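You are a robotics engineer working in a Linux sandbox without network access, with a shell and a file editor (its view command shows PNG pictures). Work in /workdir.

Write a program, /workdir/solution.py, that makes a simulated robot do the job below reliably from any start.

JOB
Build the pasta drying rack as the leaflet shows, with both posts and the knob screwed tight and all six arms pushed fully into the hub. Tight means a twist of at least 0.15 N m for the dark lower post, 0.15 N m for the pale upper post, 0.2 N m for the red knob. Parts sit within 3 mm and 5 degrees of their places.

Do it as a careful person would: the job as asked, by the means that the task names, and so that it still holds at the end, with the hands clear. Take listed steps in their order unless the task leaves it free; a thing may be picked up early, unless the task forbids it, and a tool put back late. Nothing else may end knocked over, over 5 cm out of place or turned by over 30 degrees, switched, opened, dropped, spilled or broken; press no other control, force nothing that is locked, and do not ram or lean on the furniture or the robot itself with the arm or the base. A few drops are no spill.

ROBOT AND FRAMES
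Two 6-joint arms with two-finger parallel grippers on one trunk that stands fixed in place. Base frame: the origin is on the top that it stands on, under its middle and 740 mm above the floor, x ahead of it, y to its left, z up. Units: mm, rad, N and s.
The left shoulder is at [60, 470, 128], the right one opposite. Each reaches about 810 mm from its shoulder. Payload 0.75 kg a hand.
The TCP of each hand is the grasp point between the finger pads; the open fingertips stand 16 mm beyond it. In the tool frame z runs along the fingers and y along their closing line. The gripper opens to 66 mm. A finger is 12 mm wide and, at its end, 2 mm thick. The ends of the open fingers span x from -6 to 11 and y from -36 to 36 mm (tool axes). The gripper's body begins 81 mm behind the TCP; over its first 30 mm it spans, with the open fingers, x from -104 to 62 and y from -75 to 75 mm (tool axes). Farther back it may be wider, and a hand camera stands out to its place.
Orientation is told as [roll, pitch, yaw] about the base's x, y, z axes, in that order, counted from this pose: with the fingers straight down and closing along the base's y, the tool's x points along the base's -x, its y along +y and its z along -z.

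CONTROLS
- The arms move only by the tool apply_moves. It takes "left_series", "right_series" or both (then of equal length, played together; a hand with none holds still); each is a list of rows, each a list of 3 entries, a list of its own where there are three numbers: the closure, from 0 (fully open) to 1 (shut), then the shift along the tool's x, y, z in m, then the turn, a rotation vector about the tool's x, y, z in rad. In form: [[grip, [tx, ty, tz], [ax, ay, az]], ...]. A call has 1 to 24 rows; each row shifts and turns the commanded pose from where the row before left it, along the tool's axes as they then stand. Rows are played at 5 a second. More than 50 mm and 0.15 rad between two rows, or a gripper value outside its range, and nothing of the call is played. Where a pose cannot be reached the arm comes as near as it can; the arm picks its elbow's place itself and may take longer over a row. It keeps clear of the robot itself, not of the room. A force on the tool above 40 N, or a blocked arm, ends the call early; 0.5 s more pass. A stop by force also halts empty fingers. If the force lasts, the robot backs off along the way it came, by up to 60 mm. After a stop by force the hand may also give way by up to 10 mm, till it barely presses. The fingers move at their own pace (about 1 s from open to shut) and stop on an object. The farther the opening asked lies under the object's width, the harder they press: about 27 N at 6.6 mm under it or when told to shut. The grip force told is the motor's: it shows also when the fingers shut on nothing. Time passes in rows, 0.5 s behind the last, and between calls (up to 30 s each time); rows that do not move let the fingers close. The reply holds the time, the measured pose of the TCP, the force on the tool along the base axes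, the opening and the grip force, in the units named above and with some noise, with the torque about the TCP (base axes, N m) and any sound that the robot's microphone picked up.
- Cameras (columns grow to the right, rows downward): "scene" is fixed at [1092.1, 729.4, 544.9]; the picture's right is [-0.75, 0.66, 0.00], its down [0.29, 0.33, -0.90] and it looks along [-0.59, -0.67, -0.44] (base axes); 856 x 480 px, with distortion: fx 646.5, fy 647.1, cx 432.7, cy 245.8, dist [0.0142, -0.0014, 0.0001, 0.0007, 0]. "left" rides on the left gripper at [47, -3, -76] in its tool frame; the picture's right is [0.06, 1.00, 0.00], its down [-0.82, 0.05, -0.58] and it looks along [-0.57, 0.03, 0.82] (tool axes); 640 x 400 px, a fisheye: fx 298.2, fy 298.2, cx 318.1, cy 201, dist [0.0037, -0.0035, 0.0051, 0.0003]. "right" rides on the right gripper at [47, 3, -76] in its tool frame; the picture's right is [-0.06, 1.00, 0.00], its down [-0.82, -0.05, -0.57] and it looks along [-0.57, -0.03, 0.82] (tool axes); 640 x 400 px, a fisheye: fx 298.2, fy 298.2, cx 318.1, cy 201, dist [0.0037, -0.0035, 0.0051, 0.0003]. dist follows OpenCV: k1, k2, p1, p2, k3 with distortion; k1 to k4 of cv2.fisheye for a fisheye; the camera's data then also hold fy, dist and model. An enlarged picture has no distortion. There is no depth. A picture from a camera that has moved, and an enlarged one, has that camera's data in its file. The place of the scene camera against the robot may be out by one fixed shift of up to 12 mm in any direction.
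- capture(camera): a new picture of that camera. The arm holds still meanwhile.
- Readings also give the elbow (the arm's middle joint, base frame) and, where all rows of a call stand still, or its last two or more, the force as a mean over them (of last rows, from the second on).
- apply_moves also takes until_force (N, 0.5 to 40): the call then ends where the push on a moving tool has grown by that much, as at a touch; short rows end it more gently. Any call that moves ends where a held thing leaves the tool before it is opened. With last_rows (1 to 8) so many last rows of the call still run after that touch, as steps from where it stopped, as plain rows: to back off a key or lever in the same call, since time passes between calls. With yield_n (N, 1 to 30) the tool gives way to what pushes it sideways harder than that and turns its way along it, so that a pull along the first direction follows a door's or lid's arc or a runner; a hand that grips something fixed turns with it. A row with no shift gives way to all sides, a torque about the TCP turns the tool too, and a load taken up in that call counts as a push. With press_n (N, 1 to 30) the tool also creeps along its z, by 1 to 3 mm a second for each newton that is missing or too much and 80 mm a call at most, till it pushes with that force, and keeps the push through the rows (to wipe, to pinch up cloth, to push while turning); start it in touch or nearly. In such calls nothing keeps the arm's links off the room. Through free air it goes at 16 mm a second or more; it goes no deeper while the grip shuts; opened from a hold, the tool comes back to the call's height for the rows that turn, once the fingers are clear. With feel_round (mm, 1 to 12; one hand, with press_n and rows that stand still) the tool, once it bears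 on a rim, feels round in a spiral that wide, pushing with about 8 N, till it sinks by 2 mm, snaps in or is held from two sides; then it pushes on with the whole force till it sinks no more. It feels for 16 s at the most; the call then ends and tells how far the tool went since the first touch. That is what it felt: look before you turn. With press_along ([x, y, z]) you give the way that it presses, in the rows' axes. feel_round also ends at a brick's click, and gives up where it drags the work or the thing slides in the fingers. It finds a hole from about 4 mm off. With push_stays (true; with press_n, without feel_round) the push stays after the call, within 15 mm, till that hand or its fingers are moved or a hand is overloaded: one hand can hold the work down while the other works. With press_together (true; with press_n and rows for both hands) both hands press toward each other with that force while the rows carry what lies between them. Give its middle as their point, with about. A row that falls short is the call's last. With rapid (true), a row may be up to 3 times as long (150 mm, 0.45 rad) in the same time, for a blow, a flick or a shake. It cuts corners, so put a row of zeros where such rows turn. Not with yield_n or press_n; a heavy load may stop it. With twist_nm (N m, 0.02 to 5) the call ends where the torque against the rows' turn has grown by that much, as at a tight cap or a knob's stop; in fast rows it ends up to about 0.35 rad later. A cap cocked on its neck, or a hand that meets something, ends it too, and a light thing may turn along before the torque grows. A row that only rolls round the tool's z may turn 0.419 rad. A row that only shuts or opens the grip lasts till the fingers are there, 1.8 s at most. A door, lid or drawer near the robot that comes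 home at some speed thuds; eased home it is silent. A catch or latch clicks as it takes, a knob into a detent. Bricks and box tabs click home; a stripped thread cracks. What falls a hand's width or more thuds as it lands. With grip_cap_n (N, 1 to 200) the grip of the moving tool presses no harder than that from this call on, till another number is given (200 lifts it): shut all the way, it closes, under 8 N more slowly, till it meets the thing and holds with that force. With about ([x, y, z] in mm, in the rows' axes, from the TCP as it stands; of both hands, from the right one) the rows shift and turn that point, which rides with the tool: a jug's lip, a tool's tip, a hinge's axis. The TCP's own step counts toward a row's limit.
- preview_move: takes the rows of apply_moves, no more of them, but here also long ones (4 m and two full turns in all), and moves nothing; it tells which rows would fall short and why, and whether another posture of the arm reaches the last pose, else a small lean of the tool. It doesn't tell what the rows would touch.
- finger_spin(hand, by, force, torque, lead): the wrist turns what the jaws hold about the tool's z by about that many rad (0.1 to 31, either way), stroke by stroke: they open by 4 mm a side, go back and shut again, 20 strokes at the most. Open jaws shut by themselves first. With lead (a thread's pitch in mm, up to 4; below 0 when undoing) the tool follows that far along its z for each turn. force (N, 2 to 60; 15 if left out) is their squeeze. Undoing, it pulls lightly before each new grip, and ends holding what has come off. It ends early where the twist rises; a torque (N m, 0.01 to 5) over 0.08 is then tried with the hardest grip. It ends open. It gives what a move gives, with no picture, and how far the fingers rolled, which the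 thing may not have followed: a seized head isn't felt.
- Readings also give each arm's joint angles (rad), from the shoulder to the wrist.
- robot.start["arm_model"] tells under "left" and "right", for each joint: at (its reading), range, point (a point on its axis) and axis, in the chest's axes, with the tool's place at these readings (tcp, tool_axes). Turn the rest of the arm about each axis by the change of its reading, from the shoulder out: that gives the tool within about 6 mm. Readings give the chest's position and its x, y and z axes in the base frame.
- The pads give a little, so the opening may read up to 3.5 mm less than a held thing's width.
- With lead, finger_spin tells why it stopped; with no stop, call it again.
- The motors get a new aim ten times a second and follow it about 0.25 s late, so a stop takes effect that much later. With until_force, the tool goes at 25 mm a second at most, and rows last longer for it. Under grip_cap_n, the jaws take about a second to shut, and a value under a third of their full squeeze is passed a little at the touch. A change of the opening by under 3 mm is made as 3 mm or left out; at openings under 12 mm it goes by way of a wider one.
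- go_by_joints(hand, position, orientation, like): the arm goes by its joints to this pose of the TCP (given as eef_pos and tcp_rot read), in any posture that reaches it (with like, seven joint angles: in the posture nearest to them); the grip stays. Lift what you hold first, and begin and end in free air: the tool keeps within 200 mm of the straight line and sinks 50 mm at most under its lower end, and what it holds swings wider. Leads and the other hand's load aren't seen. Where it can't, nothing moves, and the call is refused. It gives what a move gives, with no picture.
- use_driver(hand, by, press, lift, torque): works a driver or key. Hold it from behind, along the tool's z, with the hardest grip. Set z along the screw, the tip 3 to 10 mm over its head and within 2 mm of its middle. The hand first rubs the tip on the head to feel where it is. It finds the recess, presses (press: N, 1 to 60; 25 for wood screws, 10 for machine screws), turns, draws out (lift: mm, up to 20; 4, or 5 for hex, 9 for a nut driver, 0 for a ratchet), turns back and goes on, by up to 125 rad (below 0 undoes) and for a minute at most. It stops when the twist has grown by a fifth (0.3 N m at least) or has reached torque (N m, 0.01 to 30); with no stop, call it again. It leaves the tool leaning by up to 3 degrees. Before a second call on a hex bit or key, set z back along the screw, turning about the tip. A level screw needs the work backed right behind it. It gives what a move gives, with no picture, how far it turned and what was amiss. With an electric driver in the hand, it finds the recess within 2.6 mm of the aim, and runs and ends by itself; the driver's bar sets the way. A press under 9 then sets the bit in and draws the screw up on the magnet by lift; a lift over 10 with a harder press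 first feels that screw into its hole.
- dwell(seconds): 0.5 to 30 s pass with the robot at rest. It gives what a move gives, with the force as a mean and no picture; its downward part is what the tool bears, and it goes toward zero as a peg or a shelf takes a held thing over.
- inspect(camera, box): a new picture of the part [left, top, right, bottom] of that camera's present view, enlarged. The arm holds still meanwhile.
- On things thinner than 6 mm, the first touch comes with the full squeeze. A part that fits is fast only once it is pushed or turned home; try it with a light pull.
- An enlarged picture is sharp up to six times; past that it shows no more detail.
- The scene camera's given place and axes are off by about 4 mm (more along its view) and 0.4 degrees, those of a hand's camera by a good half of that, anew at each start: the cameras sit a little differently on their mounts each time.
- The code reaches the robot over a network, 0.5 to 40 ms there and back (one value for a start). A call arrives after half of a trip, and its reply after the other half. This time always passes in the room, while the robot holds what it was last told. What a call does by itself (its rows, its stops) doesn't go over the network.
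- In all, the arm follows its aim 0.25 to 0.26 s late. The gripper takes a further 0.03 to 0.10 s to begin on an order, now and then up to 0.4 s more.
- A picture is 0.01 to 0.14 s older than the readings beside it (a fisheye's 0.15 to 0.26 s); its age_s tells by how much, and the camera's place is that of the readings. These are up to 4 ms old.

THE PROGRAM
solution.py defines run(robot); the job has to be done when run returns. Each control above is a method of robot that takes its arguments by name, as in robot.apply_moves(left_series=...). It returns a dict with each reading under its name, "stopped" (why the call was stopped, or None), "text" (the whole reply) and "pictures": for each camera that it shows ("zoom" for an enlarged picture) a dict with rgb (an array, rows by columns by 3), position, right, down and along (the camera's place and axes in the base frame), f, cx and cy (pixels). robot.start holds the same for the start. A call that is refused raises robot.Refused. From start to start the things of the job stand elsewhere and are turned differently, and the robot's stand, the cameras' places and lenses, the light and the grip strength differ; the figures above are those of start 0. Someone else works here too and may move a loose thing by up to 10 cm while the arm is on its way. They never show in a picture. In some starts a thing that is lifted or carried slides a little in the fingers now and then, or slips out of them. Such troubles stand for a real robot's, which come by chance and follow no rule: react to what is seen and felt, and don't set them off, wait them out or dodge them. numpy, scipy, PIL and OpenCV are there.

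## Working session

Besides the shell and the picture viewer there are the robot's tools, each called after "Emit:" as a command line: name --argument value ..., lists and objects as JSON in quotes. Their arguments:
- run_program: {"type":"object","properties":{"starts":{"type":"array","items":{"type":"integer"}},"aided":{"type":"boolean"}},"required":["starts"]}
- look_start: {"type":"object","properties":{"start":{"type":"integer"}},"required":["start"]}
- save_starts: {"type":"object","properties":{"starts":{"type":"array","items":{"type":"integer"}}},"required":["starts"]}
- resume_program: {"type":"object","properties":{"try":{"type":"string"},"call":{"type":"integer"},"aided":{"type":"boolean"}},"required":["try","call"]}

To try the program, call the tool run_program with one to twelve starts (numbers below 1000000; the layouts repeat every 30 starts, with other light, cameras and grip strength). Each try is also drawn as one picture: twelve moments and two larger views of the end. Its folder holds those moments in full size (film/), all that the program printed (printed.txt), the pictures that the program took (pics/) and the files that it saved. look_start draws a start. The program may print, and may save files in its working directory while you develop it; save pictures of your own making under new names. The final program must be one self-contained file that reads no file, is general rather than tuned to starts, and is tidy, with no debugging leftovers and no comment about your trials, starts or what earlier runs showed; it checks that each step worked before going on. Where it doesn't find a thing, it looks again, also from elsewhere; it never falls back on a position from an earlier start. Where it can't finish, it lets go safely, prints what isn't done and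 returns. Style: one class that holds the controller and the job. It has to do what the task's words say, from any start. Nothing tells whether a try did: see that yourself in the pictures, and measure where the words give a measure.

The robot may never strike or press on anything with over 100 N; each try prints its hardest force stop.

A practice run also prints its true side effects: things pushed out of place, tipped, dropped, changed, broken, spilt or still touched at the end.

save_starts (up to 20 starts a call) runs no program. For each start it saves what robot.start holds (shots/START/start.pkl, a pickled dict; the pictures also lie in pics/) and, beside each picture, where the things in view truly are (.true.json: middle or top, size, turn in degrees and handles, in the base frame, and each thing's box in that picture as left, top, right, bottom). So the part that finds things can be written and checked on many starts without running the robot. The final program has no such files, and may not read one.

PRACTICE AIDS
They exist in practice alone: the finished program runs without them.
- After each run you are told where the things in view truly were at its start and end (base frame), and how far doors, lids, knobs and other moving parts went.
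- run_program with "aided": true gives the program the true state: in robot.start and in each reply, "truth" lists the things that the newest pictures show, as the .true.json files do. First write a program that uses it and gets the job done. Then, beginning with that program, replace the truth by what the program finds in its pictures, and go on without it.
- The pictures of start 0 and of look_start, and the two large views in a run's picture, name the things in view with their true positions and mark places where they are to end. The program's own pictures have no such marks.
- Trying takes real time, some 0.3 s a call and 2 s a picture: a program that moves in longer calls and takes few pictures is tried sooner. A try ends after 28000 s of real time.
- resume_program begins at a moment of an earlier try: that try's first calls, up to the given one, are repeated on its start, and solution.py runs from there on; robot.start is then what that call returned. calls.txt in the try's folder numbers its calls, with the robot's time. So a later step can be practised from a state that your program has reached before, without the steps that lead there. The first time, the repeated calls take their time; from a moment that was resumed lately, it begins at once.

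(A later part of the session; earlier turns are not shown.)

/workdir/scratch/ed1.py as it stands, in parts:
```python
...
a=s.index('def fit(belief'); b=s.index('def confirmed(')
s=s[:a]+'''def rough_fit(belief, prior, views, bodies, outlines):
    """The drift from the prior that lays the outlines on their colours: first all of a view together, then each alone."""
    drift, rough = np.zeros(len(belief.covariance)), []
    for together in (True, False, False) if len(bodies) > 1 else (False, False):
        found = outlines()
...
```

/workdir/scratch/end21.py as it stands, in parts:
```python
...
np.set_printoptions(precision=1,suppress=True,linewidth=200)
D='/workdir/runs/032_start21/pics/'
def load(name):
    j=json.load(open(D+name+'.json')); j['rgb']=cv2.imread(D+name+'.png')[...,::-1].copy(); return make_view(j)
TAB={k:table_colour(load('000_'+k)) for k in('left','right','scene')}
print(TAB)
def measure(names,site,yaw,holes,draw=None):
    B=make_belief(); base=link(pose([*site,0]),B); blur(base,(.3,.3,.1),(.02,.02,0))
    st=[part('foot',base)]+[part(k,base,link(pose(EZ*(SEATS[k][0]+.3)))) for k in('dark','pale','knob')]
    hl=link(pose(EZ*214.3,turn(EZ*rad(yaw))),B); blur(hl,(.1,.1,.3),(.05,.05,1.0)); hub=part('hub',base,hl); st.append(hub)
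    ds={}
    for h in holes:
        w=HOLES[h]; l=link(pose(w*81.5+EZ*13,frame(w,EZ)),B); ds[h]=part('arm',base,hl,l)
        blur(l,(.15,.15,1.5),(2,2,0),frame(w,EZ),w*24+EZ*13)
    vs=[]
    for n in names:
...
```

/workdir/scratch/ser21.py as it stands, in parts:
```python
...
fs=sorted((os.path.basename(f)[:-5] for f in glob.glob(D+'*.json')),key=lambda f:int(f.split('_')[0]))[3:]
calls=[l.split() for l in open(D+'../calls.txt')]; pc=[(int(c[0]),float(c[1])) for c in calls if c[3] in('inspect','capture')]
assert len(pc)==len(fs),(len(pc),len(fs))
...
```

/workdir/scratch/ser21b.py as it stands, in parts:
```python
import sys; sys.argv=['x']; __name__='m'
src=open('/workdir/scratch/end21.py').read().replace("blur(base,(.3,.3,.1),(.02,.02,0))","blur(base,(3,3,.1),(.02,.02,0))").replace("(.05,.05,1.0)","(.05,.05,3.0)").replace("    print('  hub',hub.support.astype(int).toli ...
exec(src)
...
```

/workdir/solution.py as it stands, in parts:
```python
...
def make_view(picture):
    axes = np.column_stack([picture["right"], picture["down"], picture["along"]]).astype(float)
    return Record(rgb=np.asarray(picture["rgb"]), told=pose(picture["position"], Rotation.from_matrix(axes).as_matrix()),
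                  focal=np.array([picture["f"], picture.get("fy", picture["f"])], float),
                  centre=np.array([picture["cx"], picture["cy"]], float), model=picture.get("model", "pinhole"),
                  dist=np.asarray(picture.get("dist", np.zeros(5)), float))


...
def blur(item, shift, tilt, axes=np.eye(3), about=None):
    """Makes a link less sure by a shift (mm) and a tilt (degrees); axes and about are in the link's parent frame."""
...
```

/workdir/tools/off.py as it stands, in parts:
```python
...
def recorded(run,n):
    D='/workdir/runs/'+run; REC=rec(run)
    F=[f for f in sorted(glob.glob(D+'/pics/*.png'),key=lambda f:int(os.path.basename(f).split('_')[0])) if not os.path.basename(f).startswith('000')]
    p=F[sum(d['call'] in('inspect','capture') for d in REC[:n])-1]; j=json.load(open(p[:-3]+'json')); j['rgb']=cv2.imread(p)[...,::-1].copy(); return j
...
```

Emit:
run_program --starts '[150,152,154,157,160,163,166,168,169,171]' --aided false

```text
start 150: the program ran to its end; ended at 2393 s after 1366 calls; force stops 0; side effects: none; picture: runs/033_start150/film.png
truly, at the start (base frame, mm): marble foot middle [563.0, 69.0, 19.0], turned -149.0 degrees; six-sided hub middle [469.0, -221.0, 23.0], turned 98.0 degrees; wooden arm middle [521.0, 338.0, 23.0], turned 90.0 degrees; wooden arm middle [556.0, -255.0, 23.0], turned 98.0 degrees; wooden arm middle [571.0, 338.0, 23.0], turned 90.0 degrees; wooden arm middle [605.0, -247.0, 23.0], turned 98.0 degrees; wooden arm middle [621.0, 338.0, 23.0], turned 90.0 degrees; wooden arm middle [655.0, -240.0, 23.0], turned 98.0 degrees; dark lower post middle [478.0, -321.0, 62.0], turned 98.0 degrees; pale upper post middle [407.0, 369.0, 20.0], turned -91.0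 degrees; red knob middle [353.0, 332.0, 17.0], turned -30.0 degrees; pasta drying rack leaflet middle [218.0, 25.0, 133.0], turned 92.0 degrees; blue parts tray middle [560.0, -254.0, 12.0], turned 98.0 degrees; blue parts tray middle [525.0, 338.0, 12.0], turned 90.0 degrees
truly, at the end (base frame, mm): marble foot middle [431.0, -27.0, 19.0], turned 69.0 degrees; six-sided hub middle [431.0, -27.0, 232.0], turned 108.0 degrees; wooden arm middle [511.0, -44.0, 225.0], turned -12.0 degrees; wooden arm middle [351.0, -9.0, 225.0], turned -13.0 degrees; wooden arm middle [486.0, 34.0, 227.0], turned 48.0 degrees; wooden arm middle [376.0, -87.0, 227.0], turned 48.0 degrees; wooden arm middle [406.0, 51.0, 228.0], turned 107.0 degrees; wooden arm middle [455.0, -105.0, 227.0], turned 107.0 degrees; dark lower post middle [431.0, -27.0, 81.0], turned -62.0 degrees; pale upper post middle [431.0, -27.0, 193.0], turned 32.0 degrees; red knob middle [431.0, -27.0, 267.0], turned -88.0 degrees; blue parts tray middle [527.0, 338.0, 12.0], turned 90.0 degrees
The drying rack is built.

start 152: the program ran to its end; ended at 1907 s after 1013 calls; force stops 0; side effects: none; picture: runs/033_start152/film.png
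truly, at the start (base frame, mm): marble foot middle [539.0, 66.0, 19.0], turned -55.0 degrees; six-sided hub middle [434.0, -220.0, 23.0], turned 75.0 degrees; wooden arm middle [506.0, 386.0, 23.0], turned 88.0 degrees; wooden arm middle [501.0, -284.0, 23.0], turned 75.0 degrees; wooden arm middle [556.0, 385.0, 23.0], turned 88.0 degrees; wooden arm middle [550.0, -296.0, 23.0], turned 75.0 degrees; wooden arm middle [606.0, 384.0, 23.0], turned 88.0 degrees; wooden arm middle [598.0, -309.0, 23.0], turned 75.0 degrees; dark lower post middle [404.0, -315.0, 62.0], turned 75.0 degrees; pale upper post middle [677.0, 430.0, 15.0], turned 74.0 degrees; red knob middle [676.0, 314.0, 17.0], turned -87.0 degrees; blue parts tray middle [510.0, 386.0, 12.0], turned 88.0 degrees; pasta drying rack leaflet middle [190.0, 112.0, 133.0], turned 89.0 degrees; blue parts tray middle [505.0, -285.0, 12.0], turned 75.0 degrees
truly, at the end (base frame, mm): marble foot middle [398.0, 26.0, 19.0], turned 177.0 degrees; six-sided hub middle [398.0, 27.0, 232.0], turned 103.0 degrees; wooden arm middle [476.0, 3.0, 227.0], turned -17.0 degrees; wooden arm middle [320.0, 50.0, 227.0], turned -17.0 degrees; wooden arm middle [457.0, 83.0, 227.0], turned 43.0 degrees; wooden arm middle [339.0, -29.0, 227.0], turned 43.0 degrees; wooden arm middle [380.0, 106.0, 228.0], turned 103.0 degrees; wooden arm middle [417.0, -53.0, 227.0], turned 104.0 degrees; dark lower post middle [398.0, 26.0, 81.0], turned 52.0 degrees; pale upper post middle [398.0, 26.0, 193.0], turned -53.0 degrees; red knob middle [398.0, 26.0, 267.0], turned 131.0 degrees; blue parts tray middle [510.0, 386.0, 12.0], turned 88.0 degrees; blue parts tray middle [504.0, -285.0, 12.0], turned 76.0 degrees; pasta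 drying rack leaflet middle [190.0, 112.0, 133.0], turned 89.0 degrees
truly, parts that move: brown carton back bottom flap turns from 90 (shut) to 0 (open) degrees: 0 at the start, 0 to 0 on the way, 0 at the end; brown carton right bottom flap turns from 90 (shut) to 0 (open) degrees: -0 at the start, -0 to -0 on the way, -0 at the end; brown carton front bottom flap turns from 90 (shut) to 0 (open) degrees: 0 at the start, 0 to 0 on the way, 0 at the end; brown carton left bottom flap turns from 90 (shut) to 0 (open) degrees: 0 at the start, 0 to 0 on the way, 0 at the end
The drying rack is built.

start 154: the program ran to its end; ended at 2074 s after 1129 calls; force stops 1, the hardest at 40 N; side effects: none; picture: runs/033_start154/film.png
truly, at the start (base frame, mm): marble foot middle [474.0, -37.0, 19.0], turned 23.0 degrees; six-sided hub middle [479.0, -295.0, 23.0], turned 76.0 degrees; wooden arm middle [507.0, 284.0, 23.0], turned 99.0 degrees; wooden arm middle [548.0, -358.0, 23.0], turned 76.0 degrees; wooden arm middle [556.0, 292.0, 23.0], turned 99.0 degrees; wooden arm middle [596.0, -369.0, 23.0], turned 76.0 degrees; wooden arm middle [605.0, 300.0, 23.0], turned 99.0 degrees; wooden arm middle [645.0, -381.0, 23.0], turned 76.0 degrees; dark lower post middle [451.0, -391.0, 62.0], turned 76.0 degrees; pale upper post middle [335.0, 314.0, 17.0], turned 119.0 degrees; red knob middle [450.0, 347.0, 22.0], turned 39.0 degrees; blue parts tray middle [510.0, 285.0, 12.0], turned 99.0 degrees; pasta drying rack leaflet middle [239.0, -33.0, 133.0], turned 91.0 degrees; blue parts tray middle [551.0, -358.0, 12.0], turned 76.0 degrees
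truly, at the end (base frame, mm): marble foot middle [425.0, 11.0, 19.0], turned -84.0 degrees; six-sided hub middle [425.0, 11.0, 232.0], turned 43.0 degrees; wooden arm middle [503.0, -12.0, 227.0], turned -17.0 degrees; wooden arm middle [347.0, 35.0, 227.0], turned -17.0 degrees; wooden arm middle [484.0, 67.0, 227.0], turned 43.0 degrees; wooden arm middle [406.0, 90.0, 227.0], turned 103.0 degrees; wooden arm middle [444.0, -68.0, 227.0], turned 104.0 degrees; dark lower post middle [425.0, 11.0, 81.0], turned -83.0 degrees; pale upper post middle [425.0, 11.0, 193.0], turned -166.0 degrees; red knob middle [425.0, 11.0, 267.0], turned 136.0 degrees; blue parts tray middle [551.0, -359.0, 12.0], turned 76.0 degrees; blue parts tray middle [512.0, 285.0, 12.0], turned 99.0 degrees
The drying rack is built.

start 157: the program ran to its end; ended at 1980 s after 1043 calls; force stops 0; side effects: none; picture: runs/033_start157/film.png
truly, at the start (base frame, mm): marble foot middle [624.0, -35.0, 19.0], turned -90.0 degrees; six-sided hub middle [435.0, -315.0, 23.0], turned 73.0 degrees; wooden arm middle [494.0, 297.0, 23.0], turned 98.0 degrees; wooden arm middle [499.0, -383.0, 23.0], turned 73.0 degrees; wooden arm middle [544.0, 304.0, 23.0], turned 98.0 degrees; wooden arm middle [546.0, -397.0, 23.0], turned 73.0 degrees; wooden arm middle [593.0, 311.0, 23.0], turned 98.0 degrees; wooden arm middle [594.0, -412.0, 23.0], turned 73.0 degrees; dark lower post middle [400.0, -410.0, 62.0], turned 73.0 degrees; pale upper post middle [379.0, 346.0, 74.0], turned 71.0 degrees; red knob middle [385.0, 236.0, 22.0], turned -154.0 degrees; blue parts tray middle [498.0, 298.0, 12.0], turned 98.0 degrees; blue parts tray middle [502.0, -384.0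, 12.0], turned 73.0 degrees
truly, at the end (base frame, mm): marble foot middle [400.0, -65.0, 19.0], turned 150.0 degrees; six-sided hub middle [399.0, -65.0, 232.0], turned -135.0 degrees; wooden arm middle [478.0, -86.0, 226.0], turned -16.0 degrees; wooden arm middle [321.0, -44.0, 227.0], turned -15.0 degrees; wooden arm middle [457.0, -7.0, 226.0], turned 45.0 degrees; wooden arm middle [342.0, -122.0, 227.0], turned 45.0 degrees; wooden arm middle [378.0, 14.0, 228.0], turned 105.0 degrees; wooden arm middle [421.0, -143.0, 227.0], turned 106.0 degrees; dark lower post middle [400.0, -65.0, 81.0], turned 65.0 degrees; pale upper post middle [400.0, -65.0, 193.0], turned -16.0 degrees; red knob middle [400.0, -65.0, 267.0], turned 144.0 degrees; blue parts tray middle [504.0, -384.0, 12.0], turned 73.0 degrees; blue parts tray middle [499.0, 298.0, 12.0], turned 98.0 degrees; pasta drying rack leaflet middle [198.0, -139.0, 133.0], turned 97.0 degrees
truly, parts that move: brown carton back bottom flap turns from 90 (shut) to 0 (open) degrees: 0 at the start, 0 to 0 on the way, 0 at the end; brown carton right bottom flap turns from 90 (shut) to 0 (open) degrees: -0 at the start, -0 to -0 on the way, -0 at the end; brown carton front bottom flap turns from 90 (shut) to 0 (open) degrees: 0 at the start, 0 to 0 on the way, 0 at the end; brown carton left bottom flap turns from 90 (shut) to 0 (open) degrees: 0 at the start, 0 to 0 on the way, 0 at the end
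The drying rack is built.

start 160: the program ran to its end; ended at 1991 s after 1059 calls; force stops 1, the hardest at 40 N; side effects: none; picture: runs/033_start160/film.png
truly, at the start (base frame, mm): marble foot middle [478.0, 89.0, 19.0], turned -43.0 degrees; six-sided hub middle [432.0, -223.0, 23.0], turned 71.0 degrees; wooden arm middle [528.0, 350.0, 23.0], turned 90.0 degrees; wooden arm middle [494.0, -292.0, 23.0], turned 71.0 degrees; wooden arm middle [578.0, 351.0, 23.0], turned 90.0 degrees; wooden arm middle [541.0, -309.0, 23.0], turned 71.0 degrees; wooden arm middle [628.0, 351.0, 23.0], turned 90.0 degrees; wooden arm middle [588.0, -326.0, 23.0], turned 71.0 degrees; dark lower post middle [395.0, -316.0, 62.0], turned 71.0 degrees; pale upper post middle [477.0, 323.0, 20.0], turned 121.0 degrees; red knob middle [358.0, 407.0, 17.0], turned 55.0 degrees; blue parts tray middle [532.0, 350.0, 12.0], turned 90.0 degrees; blue parts tray middle [498.0, -294.0, 12.0], turned 71.0 degrees; pasta drying rack leaflet middle [194.0, -63.0, 133.0], turned 95.0 degrees
truly, at the end (base frame, mm): marble foot middle [421.0, 17.0, 19.0], turned -160.0 degrees; six-sided hub middle [421.0, 18.0, 232.0], turned 44.0 degrees; wooden arm middle [500.0, -4.0, 226.0], turned -15.0 degrees; wooden arm middle [343.0, 40.0, 226.0], turned -16.0 degrees; wooden arm middle [479.0, 75.0, 228.0], turned 45.0 degrees; wooden arm middle [363.0, -40.0, 228.0], turned 44.0 degrees; wooden arm middle [401.0, 97.0, 228.0], turned 104.0 degrees; wooden arm middle [442.0, -61.0, 228.0], turned 104.0 degrees; dark lower post middle [421.0, 17.0, 81.0], turned -88.0 degrees; pale upper post middle [421.0, 17.0, 193.0], turned -35.0 degrees; red knob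 middle [421.0, 17.0, 267.0], turned 147.0 degrees; blue parts tray middle [532.0, 350.0, 12.0], turned 90.0 degrees; blue parts tray middle [497.0, -294.0, 12.0], turned 71.0 degrees
truly, parts that move: brown carton back wall turns from 90 (shut) to 0 (open) degrees: 178 at the start, 178 to 178 on the way, 178 at the end; brown carton back bottom flap turns from 90 (shut) to 0 (open) degrees: 0 at the start, 0 to 0 on the way, 0 at the end; brown carton right bottom flap turns from 90 (shut) to 0 (open) degrees: -0 at the start, -0 to -0 on the way, -0 at the end; brown carton front bottom flap turns from 90 (shut) to 0 (open) degrees: 0 at the start, 0 to 0 on the way, 0 at the end; brown carton left wall turns from 90 (shut) to 0 (open) degrees: 2 at the start, 2 to 2 on the way, 2 at the end; brown carton left bottom flap turns from 90 (shut) to 0 (open) degrees: 0 at the start, 0 to 0 on the way, 0 at the end
The drying rack is built.

start 163: the program ran to its end; ended at 1981 s after 1096 calls; force stops 0; side effects: none; picture: runs/033_start163/film.png
truly, at the start (base frame, mm): marble foot middle [483.0, 112.0, 19.0], turned 170.0 degrees; six-sided hub middle [458.0, -209.0, 23.0], turned 97.0 degrees; wooden arm middle [512.0, 359.0, 23.0], turned 91.0 degrees; wooden arm middle [544.0, -244.0, 23.0], turned 97.0 degrees; wooden arm middle [562.0, 360.0, 23.0], turned 91.0 degrees; wooden arm middle [594.0, -239.0, 23.0], turned 97.0 degrees; wooden arm middle [612.0, 360.0, 23.0], turned 91.0 degrees; wooden arm middle [644.0, -233.0, 23.0], turned 97.0 degrees; dark lower post middle [465.0, -309.0, 62.0], turned 97.0 degrees; pale upper post middle [433.0, 446.0, 74.0], turned 72.0 degrees; red knob middle [300.0, 396.0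, 17.0], turned 81.0 degrees; blue parts tray middle [516.0, 359.0, 12.0], turned 91.0 degrees; pasta drying rack leaflet middle [174.0, 121.0, 133.0], turned 89.0 degrees; blue parts tray middle [548.0, -244.0, 12.0], turned 97.0 degrees
truly, at the end (base frame, mm): marble foot middle [386.0, 38.0, 19.0], turned 48.0 degrees; six-sided hub middle [385.0, 38.0, 232.0], turned 104.0 degrees; wooden arm middle [464.0, 16.0, 227.0], turned -16.0 degrees; wooden arm middle [307.0, 60.0, 227.0], turned -16.0 degrees; wooden arm middle [444.0, 95.0, 227.0], turned 44.0 degrees; wooden arm middle [326.0, -19.0, 227.0], turned 44.0 degrees; wooden arm middle [365.0, 117.0, 227.0], turned 104.0 degrees; wooden arm middle [405.0, -41.0, 228.0], turned 104.0 degrees; dark lower post middle [386.0, 38.0, 81.0], turned -22.0 degrees; pale upper post middle [386.0, 38.0, 193.0], turned -155.0 degrees; red knob middle [386.0, 38.0, 267.0], turned -87.0 degrees; blue parts tray middle [518.0, 359.0, 12.0], turned 91.0 degrees; pasta drying rack leaflet middle [174.0, 121.0, 133.0], turned 89.0 degrees
The drying rack is built.

start 166: the program ran to its end; ended at 2149 s after 1159 calls; force stops 0; side effects: none; picture: runs/033_start166/film.png
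truly, at the start (base frame, mm): marble foot middle [504.0, 34.0, 19.0], turned 118.0 degrees; six-sided hub middle [484.0, -201.0, 23.0], turned 85.0 degrees; wooden arm middle [552.0, 368.0, 23.0], turned 86.0 degrees; wooden arm middle [561.0, -253.0, 23.0], turned 85.0 degrees; wooden arm middle [602.0, 364.0, 23.0], turned 86.0 degrees; wooden arm middle [611.0, -257.0, 23.0], turned 85.0 degrees; wooden arm middle [651.0, 360.0, 23.0], turned 86.0 degrees; wooden arm middle [660.0, -262.0, 23.0], turned 85.0 degrees; dark lower post middle [470.0, -300.0, 62.0], turned 85.0 degrees; pale upper post middle [470.0, 430.0, 74.0], turned 86.0 degrees; red knob middle [467.0, 329.0, 22.0], turned 86.0 degrees; pasta drying rack leaflet middle [207.0, 17.0, 133.0], turned 99.0 degrees; blue parts tray middle [556.0, 368.0, 12.0], turned 86.0 degrees
truly, at the end (base frame, mm): marble foot middle [441.0, 16.0, 19.0], turned 1.0 degrees; six-sided hub middle [440.0, 16.0, 232.0], turned 45.0 degrees; wooden arm middle [519.0, -5.0, 226.0], turned -15.0 degrees; wooden arm middle [362.0, 37.0, 226.0], turned -15.0 degrees; wooden arm middle [498.0, 74.0, 228.0], turned 45.0 degrees; wooden arm middle [382.0, -42.0, 228.0], turned 44.0 degrees; wooden arm middle [419.0, 94.0, 228.0], turned 106.0 degrees; wooden arm middle [462.0, -63.0, 227.0], turned 105.0 degrees; dark lower post middle [441.0, 16.0, 81.0], turned -55.0 degrees; pale upper post middle [441.0, 16.0, 193.0], turned -141.0 degrees; red knob middle [441.0, 16.0, 267.0], turned -175.0 degrees; blue parts tray middle [558.0, 367.0, 12.0], turned 85.0 degrees
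The drying rack is built.

start 168: the program ran to its end; ended at 2439 s after 1382 calls; force stops 1, the hardest at 40 N; side effects: none; picture: runs/033_start168/film.png
truly, at the start (base frame, mm): marble foot middle [492.0, 48.0, 19.0], turned -143.0 degrees; six-sided hub middle [360.0, -277.0, 23.0], turned 101.0 degrees; wooden arm middle [447.0, 295.0, 23.0], turned 86.0 degrees; wooden arm middle [448.0, -305.0, 23.0], turned 101.0 degrees; wooden arm middle [496.0, 292.0, 23.0], turned 86.0 degrees; wooden arm middle [497.0, -295.0, 23.0], turned 101.0 degrees; wooden arm middle [546.0, 289.0, 23.0], turned 86.0 degrees; wooden arm middle [546.0, -285.0, 23.0], turned 101.0 degrees; dark lower post middle [375.0, -376.0, 62.0], turned 101.0 degrees; pale upper post middle [395.0, 282.0, 20.0], turned -107.0 degrees; red knob middle [630.0, 348.0, 17.0], turned -70.0 degrees; blue parts tray middle [450.0, 295.0, 12.0], turned 86.0 degrees; blue parts tray middle [452.0, -304.0, 12.0], turned 101.0 degrees
truly, at the end (base frame, mm): marble foot middle [372.0, 20.0, 19.0], turned 7.0 degrees; six-sided hub middle [373.0, 20.0, 232.0], turned -136.0 degrees; wooden arm middle [451.0, -2.0, 226.0], turned -16.0 degrees; wooden arm middle [295.0, 44.0, 226.0], turned 163.0 degrees; wooden arm middle [432.0, 77.0, 227.0], turned 44.0 degrees; wooden arm middle [313.0, -36.0, 226.0], turned 43.0 degrees; wooden arm middle [354.0, 100.0, 227.0], turned 103.0 degrees; wooden arm middle [392.0, -59.0, 227.0], turned 104.0 degrees; dark lower post middle [372.0, 20.0, 81.0], turned -16.0 degrees; pale upper post middle [372.0, 20.0, 193.0], turned -13.0 degrees; red knob middle [372.0, 20.0, 267.0], turned 92.0 degrees; blue parts tray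 middle [452.0, 295.0, 12.0], turned 86.0 degrees; blue parts tray middle [452.0, -305.0, 12.0], turned 101.0 degrees
truly, parts that move: brown carton back bottom flap turns from 90 (shut) to 0 (open) degrees: 0 at the start, 0 to 0 on the way, 0 at the end; brown carton right bottom flap turns from 90 (shut) to 0 (open) degrees: -0 at the start, -0 to -0 on the way, -0 at the end; brown carton back wall turns from 90 (shut) to 0 (open) degrees: 178 at the start, 178 to 178 on the way, 178 at the end; brown carton front bottom flap turns from 90 (shut) to 0 (open) degrees: 0 at the start, 0 to 0 on the way, 0 at the end; brown carton left wall turns from 90 (shut) to 0 (open) degrees: 2 at the start, 2 to 2 on the way, 2 at the end; brown carton left bottom flap turns from 90 (shut) to 0 (open) degrees: 0 at the start, 0 to 0 on the way, 0 at the end
The drying rack is built.

start 169: the program ran to its end; ended at 2099 s after 1087 calls; force stops 0; side effects: none; picture: runs/033_start169/film.png
truly, at the start (base frame, mm): marble foot middle [559.0, 48.0, 19.0], turned -99.0 degrees; six-sided hub middle [469.0, -219.0, 23.0], turned 92.0 degrees; wooden arm middle [530.0, 339.0, 23.0], turned 81.0 degrees; wooden arm middle [551.0, -261.0, 23.0], turned 92.0 degrees; wooden arm middle [579.0, 331.0, 23.0], turned 81.0 degrees; wooden arm middle [601.0, -260.0, 23.0], turned 92.0 degrees; wooden arm middle [628.0, 323.0, 23.0], turned 81.0 degrees; wooden arm middle [651.0, -258.0, 23.0], turned 92.0 degrees; dark lower post middle [467.0, -319.0, 62.0], turned 92.0 degrees; pale upper post middle [419.0, 377.0, 20.0], turned -1.0 degrees; red knob middle [487.0, 334.0, 22.0], turned -94.0 degrees; blue parts tray middle [533.0, 338.0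, 12.0], turned 81.0 degrees; pasta drying rack leaflet middle [218.0, -32.0, 133.0], turned 83.0 degrees
truly, at the end (base frame, mm): marble foot middle [456.0, 7.0, 19.0], turned 146.0 degrees; six-sided hub middle [455.0, 6.0, 232.0], turned 46.0 degrees; wooden arm middle [535.0, -13.0, 227.0], turned -14.0 degrees; wooden arm middle [376.0, 27.0, 227.0], turned -15.0 degrees; wooden arm middle [512.0, 65.0, 227.0], turned 46.0 degrees; wooden arm middle [398.0, -52.0, 228.0], turned 45.0 degrees; wooden arm middle [433.0, 85.0, 228.0], turned 106.0 degrees; wooden arm middle [477.0, -72.0, 227.0], turned 106.0 degrees; dark lower post middle [456.0, 7.0, 81.0], turned 98.0 degrees; pale upper post middle [456.0, 7.0, 193.0], turned -25.0 degrees; red knob middle [456.0, 7.0, 267.0], turned 23.0 degrees; blue parts tray middle [535.0, 338.0, 12.0], turned 81.0 degrees; blue parts tray middle [556.0, -261.0, 12.0], turned 92.0 degrees
The drying rack is built.

start 171: the program ran to its end; ended at 2031 s after 1105 calls; force stops 0; side effects: none; picture: runs/033_start171/film.png
truly, at the start (base frame, mm): marble foot middle [461.0, 71.0, 19.0], turned -157.0 degrees; six-sided hub middle [468.0, -211.0, 23.0], turned 84.0 degrees; wooden arm middle [526.0, 337.0, 23.0], turned 93.0 degrees; wooden arm middle [544.0, -265.0, 23.0], turned 84.0 degrees; wooden arm middle [576.0, 340.0, 23.0], turned 93.0 degrees; wooden arm middle [594.0, -270.0, 23.0], turned 84.0 degrees; wooden arm middle [626.0, 342.0, 23.0], turned 93.0 degrees; wooden arm middle [643.0, -276.0, 23.0], turned 84.0 degrees; dark lower post middle [452.0, -310.0, 62.0], turned 84.0 degrees; pale upper post middle [434.0, 317.0, 20.0], turned 116.0 degrees; red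 knob middle [361.0, 452.0, 17.0], turned -20.0 degrees; blue parts tray middle [530.0, 337.0, 12.0], turned 93.0 degrees; blue parts tray middle [548.0, -265.0, 12.0], turned 84.0 degrees; pasta drying rack leaflet middle [177.0, 17.0, 133.0], turned 87.0 degrees
truly, at the end (base frame, mm): marble foot middle [385.0, 12.0, 19.0], turned 93.0 degrees; six-sided hub middle [385.0, 12.0, 232.0], turned 105.0 degrees; wooden arm middle [464.0, -9.0, 226.0], turned -15.0 degrees; wooden arm middle [306.0, 33.0, 226.0], turned -16.0 degrees; wooden arm middle [443.0, 70.0, 227.0], turned 45.0 degrees; wooden arm middle [364.0, 90.0, 228.0], turned 105.0 degrees; wooden arm middle [407.0, -67.0, 227.0], turned 106.0 degrees; dark lower post middle [385.0, 12.0, 81.0], turned 144.0 degrees; pale upper post middle [385.0, 12.0, 193.0], turned -27.0 degrees; red knob middle [385.0, 12.0, 267.0], turned -71.0 degrees; blue parts tray middle [532.0, 334.0, 12.0], turned 94.0 degrees; blue parts tray middle [549.0, -266.0, 12.0], turned 84.0 degrees
truly, parts that move: brown carton back bottom flap turns from 90 (shut) to 0 (open) degrees: 0 at the start, 0 to 0 on the way, 0 at the end; brown carton right bottom flap turns from 90 (shut) to 0 (open) degrees: -0 at the start, -0 to -0 on the way, -0 at the end; brown carton front bottom flap turns from 90 (shut) to 0 (open) degrees: 0 at the start, 0 to 0 on the way, 0 at the end
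The drying rack is built.
```

```bash
cd /workdir; cmp solution.py scratch/final_033.py && echo same
for s in runs/033_start*; do echo $s dwell: $(grep dwell $s/calls.txt | awk '{print $1"@"$2}' | tr '\n' ' ') joints: $(grep -c go_by $s/calls.txt) capt: $(grep capture $s/calls.txt | awk '$2>120{print $2}' | tr '\n' ' '); done
python3 - <<'E'
s=open('scratch/m032.py').read(); tail=s[s.index('for s,('):]
import numpy as np
D={150:((431,-27,108),[(511,-44,225),(351,-9,225),(486,34,227),(376,-87,227),(406,51,228),(455,-105,227)]),
152:((398,27,103),[(476,3,227),(320,50,227),(457,83,227),(339,-29,227),(380,106,228),(417,-53,227)]),
154:((425,11,43),[(503,-12,227),(347,35,227),(484,67,227),(406,90,227),(444,-68,227)]),
157:((399,-65,-135),[(478,-86,226),(321,-44,227),(457,-7,226),(342,-122,227),(378,14,228),(421,-143,227)]),
160:((421,18,44),[(500,-4,226),(343,40,226),(479,75,228),(363,-40,228),(401,97,228),(442,-61,228)]),
163:((385,38,104),[(464,16,227),(307,60,227),(444,95,227),(326,-19,227),(365,117,227),(405,-41,228)]),
166:((440,16,45),[(519,-5,226),(362,37,226),(498,74,228),(382,-42,228),(419,94,228),(462,-63,227)]),
168:((373,20,-136),[(451,-2,226),(295,44,226),(432,77,227),(313,-36,226),(354,100,227),(392,-59,227)]),
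169:((455,6,46),[(535,-13,227),(376,27,227),(512,65,227),(398,-52,228),(433,85,228),(477,-72,227)]),
171:((385,12,105),[(464,-9,226),(306,33,226),(443,70,227),(364,90,228),(407,-67,227)])}
exec(tail)
E
cat > scratch/end33.py <<'E'
import sys; S=sys.argv[1]; site=eval(sys.argv[2]); yaw=float(sys.argv[3]); __name__='m'
exec(open('/workdir/scratch/end21.py').read().replace('032_start21','033_start'+S).replace('print(TAB)',''))
fs=sorted((os.path.basename(f)[:-5] for f in glob.glob(D+'*.json')),key=lambda f:int(f.split('_')[0]))[3:]
calls=[l.split() for l in open(D+'../calls.txt')]; pc=[(int(c[0]),float(c[1])) for c in calls if c[3] in('inspect','capture')]
groups=[];cur=[]
for f,(n,t) in zip(fs,pc):
    if cur and n!=cur[-1][1]+1: groups.append(cur); cur=[]
    cur.append((f,n,t))
groups.append(cur)
pos=lambda f:np.array(json.load(open(D+f+'.json'))['position'])
print(S,'end'); measure([f[:-5] for f,_,_ in groups[-1]][-3:],site,yaw,range(6),'/workdir/scratch/e%s.png'%S)
g=[g for g in groups if len(g)==3 and all(f.endswith('zoom') for f,_,_ in g) and pos(g[0][0])[0]>site[0]+50 and pos(g[0][0])[0]<900 and pos(g[1][0])[0]<site[0]-50][-1]
print(S,'second pair let go at',g[0][2]); 
exec(open('/workdir/scratch/end21.py').read().replace('032_start21','033_start'+S).replace('print(TAB)','').replace("blur(base,(.3,.3,.1),(.02,.02,0))","blur(base,(3,3,.1),(.02,.02,0))"))
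measure([f[:-5] for f,_,_ in g],site,yaw,(0,3),'/workdir/scratch/f%s.png'%S)
E
python3 scratch/end33.py 154 "(425,11)" 43; python3 scratch/end33.py 171 "(385,12)" 45
python3 -c "
import cv2,numpy as np
r=[cv2.imread('/workdir/scratch/%s.png'%n) for n in('e154','f154','e171','f171')]; r=[cv2.resize(i,(1500,int(i.shape[0]*1500/i.shape[1])),interpolation=cv2.INTER_AREA) for i in r]; cv2.imwrite('/workdir/scratch/a.png',np.vstack(r))"
```

```text
same
runs/033_start150 dwell: joints: 2 capt:
runs/033_start152 dwell: joints: 2 capt:
runs/033_start154 dwell: joints: 2 capt:
runs/033_start157 dwell: joints: 2 capt:
runs/033_start160 dwell: joints: 2 capt: 730.3
runs/033_start163 dwell: joints: 2 capt:
runs/033_start166 dwell: joints: 2 capt:
runs/033_start168 dwell: 613@1306.7 614@1307.7 joints: 2 capt:
runs/033_start169 dwell: joints: 2 capt:
runs/033_start171 dwell: 215@440.5 217@442.6 joints: 2 capt:
150 6 worst 2.3 | r81.8 l+0.0 z225 | r82.0 l-1.0 z225 | r82.1 l-0.1 z227 | r81.4 l-0.7 z227 | r81.9 l-0.3 z228 | r81.6 l-1.3 z227
152 6 worst 1.1 | r81.6 l-0.1 z227 | r81.3 l+0.8 z227 | r81.3 l+0.7 z227 | r81.3 l+0.7 z227 | r81.0 l-0.2 z228 | r82.2 l+0.5 z227
154 5 worst 0.8 | r81.3 l+0.8 z227 | r81.6 l-0.1 z227 | r81.3 l+0.7 z227 | r81.2 l+0.7 z227 | r81.2 l+0.7 z227
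157 6 worst 1.2 | r81.7 l+0.2 z226 | r80.8 l-0.1 z227 | r82.0 l+0.0 z226 | r80.6 l-0.0 z227 | r81.7 l-0.2 z228 | r81.0 l+1.1 z227
160 6 worst 1.8 | r82.0 l+0.6 z226 | r81.0 l+0.4 z226 | r81.3 l+0.7 z228 | r82.0 l+1.4 z228 | r81.5 l+0.3 z228 | r81.7 l+1.3 z228
163 6 worst 1.0 | r82.0 l+0.6 z227 | r81.0 l+0.4 z227 | r82.0 l+0.0 z227 | r82.0 l+0.0 z227 | r81.5 l+0.3 z227 | r81.5 l+0.3 z228
166 6 worst 1.2 | r81.7 l+0.2 z226 | r80.8 l-0.1 z226 | r82.0 l+0.0 z228 | r82.0 l-0.0 z228 | r80.8 l+0.1 z228 | r82.0 l+0.8 z227
168 6 worst 1.9 | r81.0 l+0.4 z226 | r81.6 l-1.6 z226 | r82.0 l+0.0 z227 | r82.1 l-1.4 z226 | r82.2 l-0.9 z227 | r81.2 l-0.7 z227
169 6 worst 1.3 | r82.2 l+0.9 z227 | r81.7 l-1.3 z227 | r82.0 l-0.0 z227 | r81.3 l-0.7 z228 | r82.0 l-0.6 z228 | r81.0 l-0.4 z227
171 5 worst 1.2 | r81.7 l+0.2 z226 | r81.7 l+0.2 z226 | r82.0 l+0.0 z227 | r80.8 l+0.1 z228 | r82.0 l+0.8 z227
154 end
  hole az   43 r,side,up [82.   0.  -0.2] [[31, 33], [25, 25], [188, 188]]
  hole az  103 r,side,up [81.5  0.1 -0.2] [[179, 179], [23, 23], [178, 178]]
  hole az  163 r,side,up [81.9 -0.8 -0.4] [[21, 22], [25, 26], [88, 96]]
  hole az -137 r,side,up [81.5  0.5 -0.6] [[20, 20], [25, 25], [0, 0]]
  hole az  -77 r,side,up [81.6  0.3 -0.1] [[0, 7], [180, 181], [111, 111]]
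  hole az  -17 r,side,up [81.5  0.3  0.2] [[27, 28], [38, 38], [132, 132]]
  hub [[201, 207], [172, 180], [262, 280]]
154 second pair let go at 1757.5
  hole az   44 r,side,up [81.9  0.2  0.4] [[180, 180], [19, 20], [190, 190]]
  hole az -136 r,side,up [82.   0.3 -0.1] [[37, 39], [175, 177], [0, 0]]
  hub [[201, 210], [185, 209], [338, 361]]
171 end
  hole az   45 r,side,up [80.7  0.1 -0.7] [[22, 24], [22, 22], [179, 179]]
  hole az  105 r,side,up [81.5  0.2  0.4] [[162, 165], [24, 25], [168, 169]]
  hole az  165 r,side,up [82.1 -0.4 -0.9] [[18, 19], [31, 33], [99, 102]]
  hole az -135 r,side,up [81.6 -0.2  0. ] [[17, 18], [38, 40], [0, 0]]
  hole az  -75 r,side,up [81.6  0.2  0.3] [[0, 0], [187, 187], [121, 122]]
  hole az  -15 r,side,up [81.6  0.2 -0.9] [[25, 26], [39, 39], [137, 137]]
  hub [[201, 208], [197, 203], [275, 290]]
171 second pair let go at 1754.5
  hole az   45 r,side,up [83.8  0.1 -0.2] [[155, 173], [0, 0], [177, 177]]
  hole az -135 r,side,up [81.6 -0.5  0.3] [[36, 36], [181, 181], [0, 0]]
  hub [[222, 232], [214, 228], [342, 355]]
```

View /workdir/scratch/a.png

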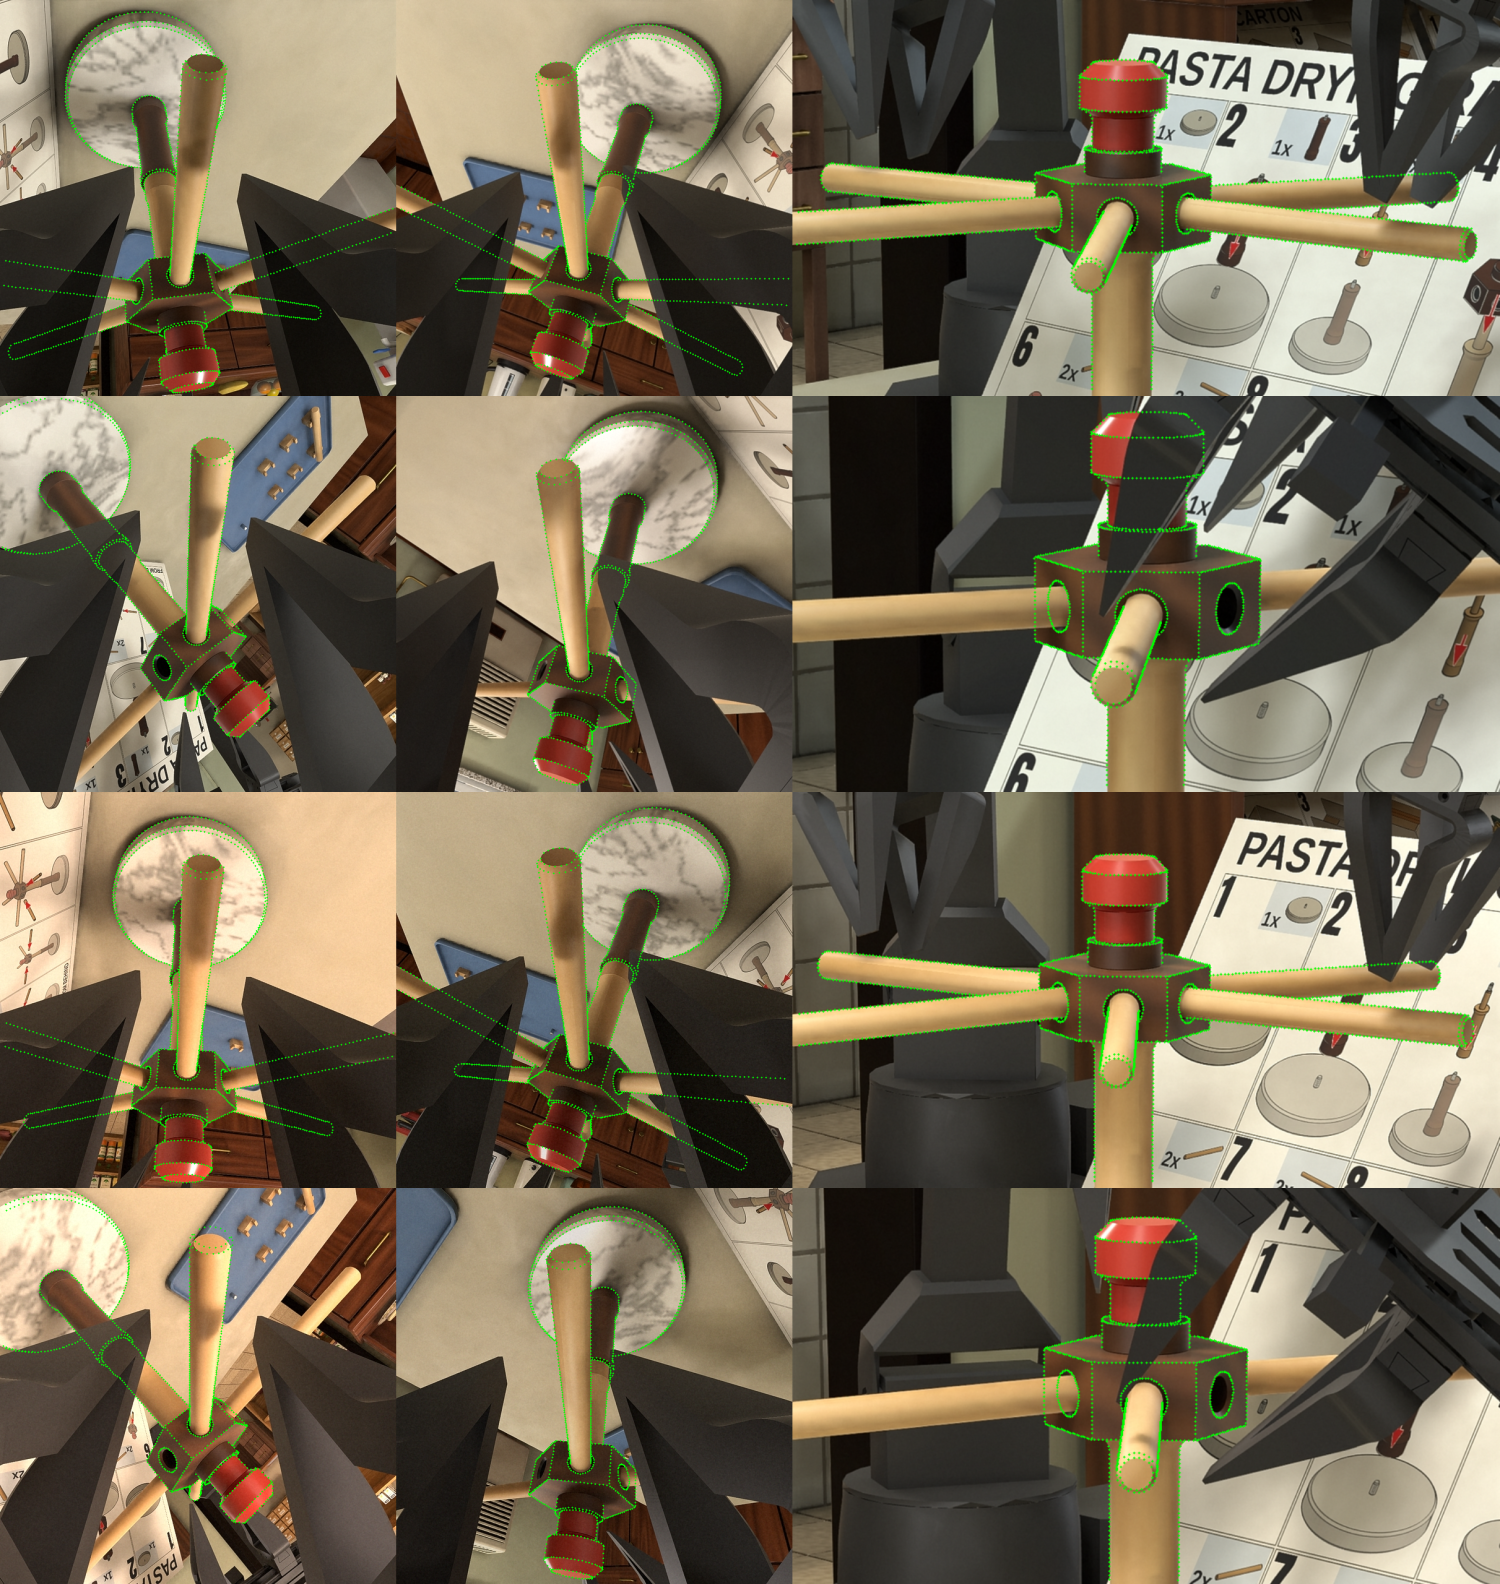

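```bash
cd /workdir; python3 - <<'E'
import cv2,numpy as np,glob,os,json
def lst(S):
    D='runs/033_start%d/'%S
    fs=sorted((os.path.basename(f) for f in glob.glob(D+'pics/*.png')),key=lambda f:int(f.split('_')[0]))[3:]
    pc=[(int(c[0]),float(c[1])) for c in (l.split() for l in open(D+'calls.txt')) if c[3] in('inspect','capture')]
    return [(D+'pics/'+f,n,t) for f,(n,t) in zip(fs,pc)]
def tile(f,txt):
    i=cv2.imread(f); s=min(330/i.shape[1],260/i.shape[0]); i=cv2.resize(i,None,fx=s,fy=s,interpolation=cv2.INTER_AREA)
    i=np.pad(i,((0,260-i.shape[0]),(0,330-i.shape[1]),(0,0))); cv2.putText(i,txt,(5,22),0,.6,(0,255,0),2); return i
rows=[]
for S,t0,a,b in ((168,1306,6,6),(171,440,6,6),(160,730,3,3)):
    L=lst(S); sel=[x for x in L if x[2]<t0][-a:]+[x for x in L if x[2]>=t0][:b]
    ims=[tile(f,'%d: %d %ds'%(S,n,t)) for f,n,t in sel]
    rows+=[np.hstack(ims[k:k+6]) for k in range(0,len(ims),6)]
cv2.imwrite('scratch/a.png',np.vstack(rows))
for S in (150,168):
    L=lst(S); groups=[];cur=[]
    for x in L:
        if cur and x[1]!=cur[-1][1]+1: groups.append(cur); cur=[]
        cur.append(x)
    groups.append(cur); out=[]
    for g in groups:
        if g[0][2]>1150:
            P=[json.load(open(f[:-3]+'json'))['position'] for f,_,_ in g]
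            if len(g)>=3 and P[0][0]<900 and P[1][0]<900: out.append('%d:%d,%d,%d'%(g[0][2],*P[0]))
    print(S,' '.join(out))
E
sed -n 208,220p runs/033_start171/calls.txt | tr '\n' ';'; echo; sed -n 604,620p runs/033_start168/calls.txt | tr '\n' ';'
```

```text
150 1291:396,146,284 1305:376,230,284 1361:377,214,280 1384:537,127,272 1387:535,130,271 1391:533,131,269 1394:532,132,269 1398:532,132,269 1401:532,132,269 1412:527,154,288 1552:373,141,284 1572:373,140,283 1596:375,140,282 1610:353,224,288 1660:356,207,283 1682:539,125,272 1685:536,127,271 1689:535,128,269 1692:534,130,269 1696:534,130,270 1699:533,130,270 1710:528,152,293 1734:580,182,272 1780:579,182,276 1804:528,135,276 1808:528,134,275 1812:529,133,270 1821:523,153,289 1880:527,135,275 1911:527,135,273 1934:525,134,276 1947:572,179,275 1992:569,178,278 1998:572,182,276 2049:570,180,289 2055:566,187,274 2095:573,195,282 2120:522,142,279 2124:523,141,274 2127:523,141,274 2136:516,160,295 2269:364,135,282 2283:342,217,284 2337:349,203,283 2359:358,143,289 2362:359,143,288 2366:359,143,287 2369:359,144,287 2372:359,144,287 2381:349,153,315
168 1519:275,162,283 1539:254,152,272 1562:241,143,250 1599:255,148,279 1619:237,140,257 1659:254,153,276 1675:254,153,273 1688:231,238,284 1738:236,225,291 1769:486,166,281 1773:484,169,275 1777:483,171,273 1781:482,172,273 1785:482,172,273 1789:482,172,273 1799:481,195,296 1950:317,190,286 1970:317,190,285 1993:316,189,285 2007:292,271,284 2063:295,257,283 2091:490,165,280 2095:489,167,275 2098:488,168,274 2102:487,169,276 2105:487,169,277 2109:487,169,277 2119:486,187,300 2257:326,191,285 2278:326,190,286 2298:325,189,286 2321:324,188,286 2336:301,270,287 2392:310,257,282 2407:326,197,286 2410:326,197,287 2413:326,197,286 2416:325,197,285 2420:324,197,285 2428:320,208,313
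208 429.4 s apply_moves;209 431.2 s apply_moves;210 431.2 s inspect;211 433.5 s apply_moves;212 435.2 s apply_moves;213 436.4 s apply_moves;214 439.4 s apply_moves;215 440.5 s dwell;216 441.6 s apply_moves;217 442.6 s dwell;218 446.6 s apply_moves;219 446.7 s inspect;220 446.8 s inspect;
604 1282.2 s inspect;605 1284.8 s apply_moves;606 1286.5 s apply_moves;607 1292.3 s apply_moves;608 1297.8 s apply_moves;609 1298.5 s apply_moves;610 1298.5 s inspect;611 1298.6 s inspect;612 1305.7 s apply_moves;613 1306.7 s dwell;614 1307.7 s dwell;615 1313.1 s apply_moves;616 1318.5 s apply_moves;617 1320.3 s apply_moves;618 1320.3 s inspect;619 1320.9 s inspect;620 1329.8 s apply_moves;
```

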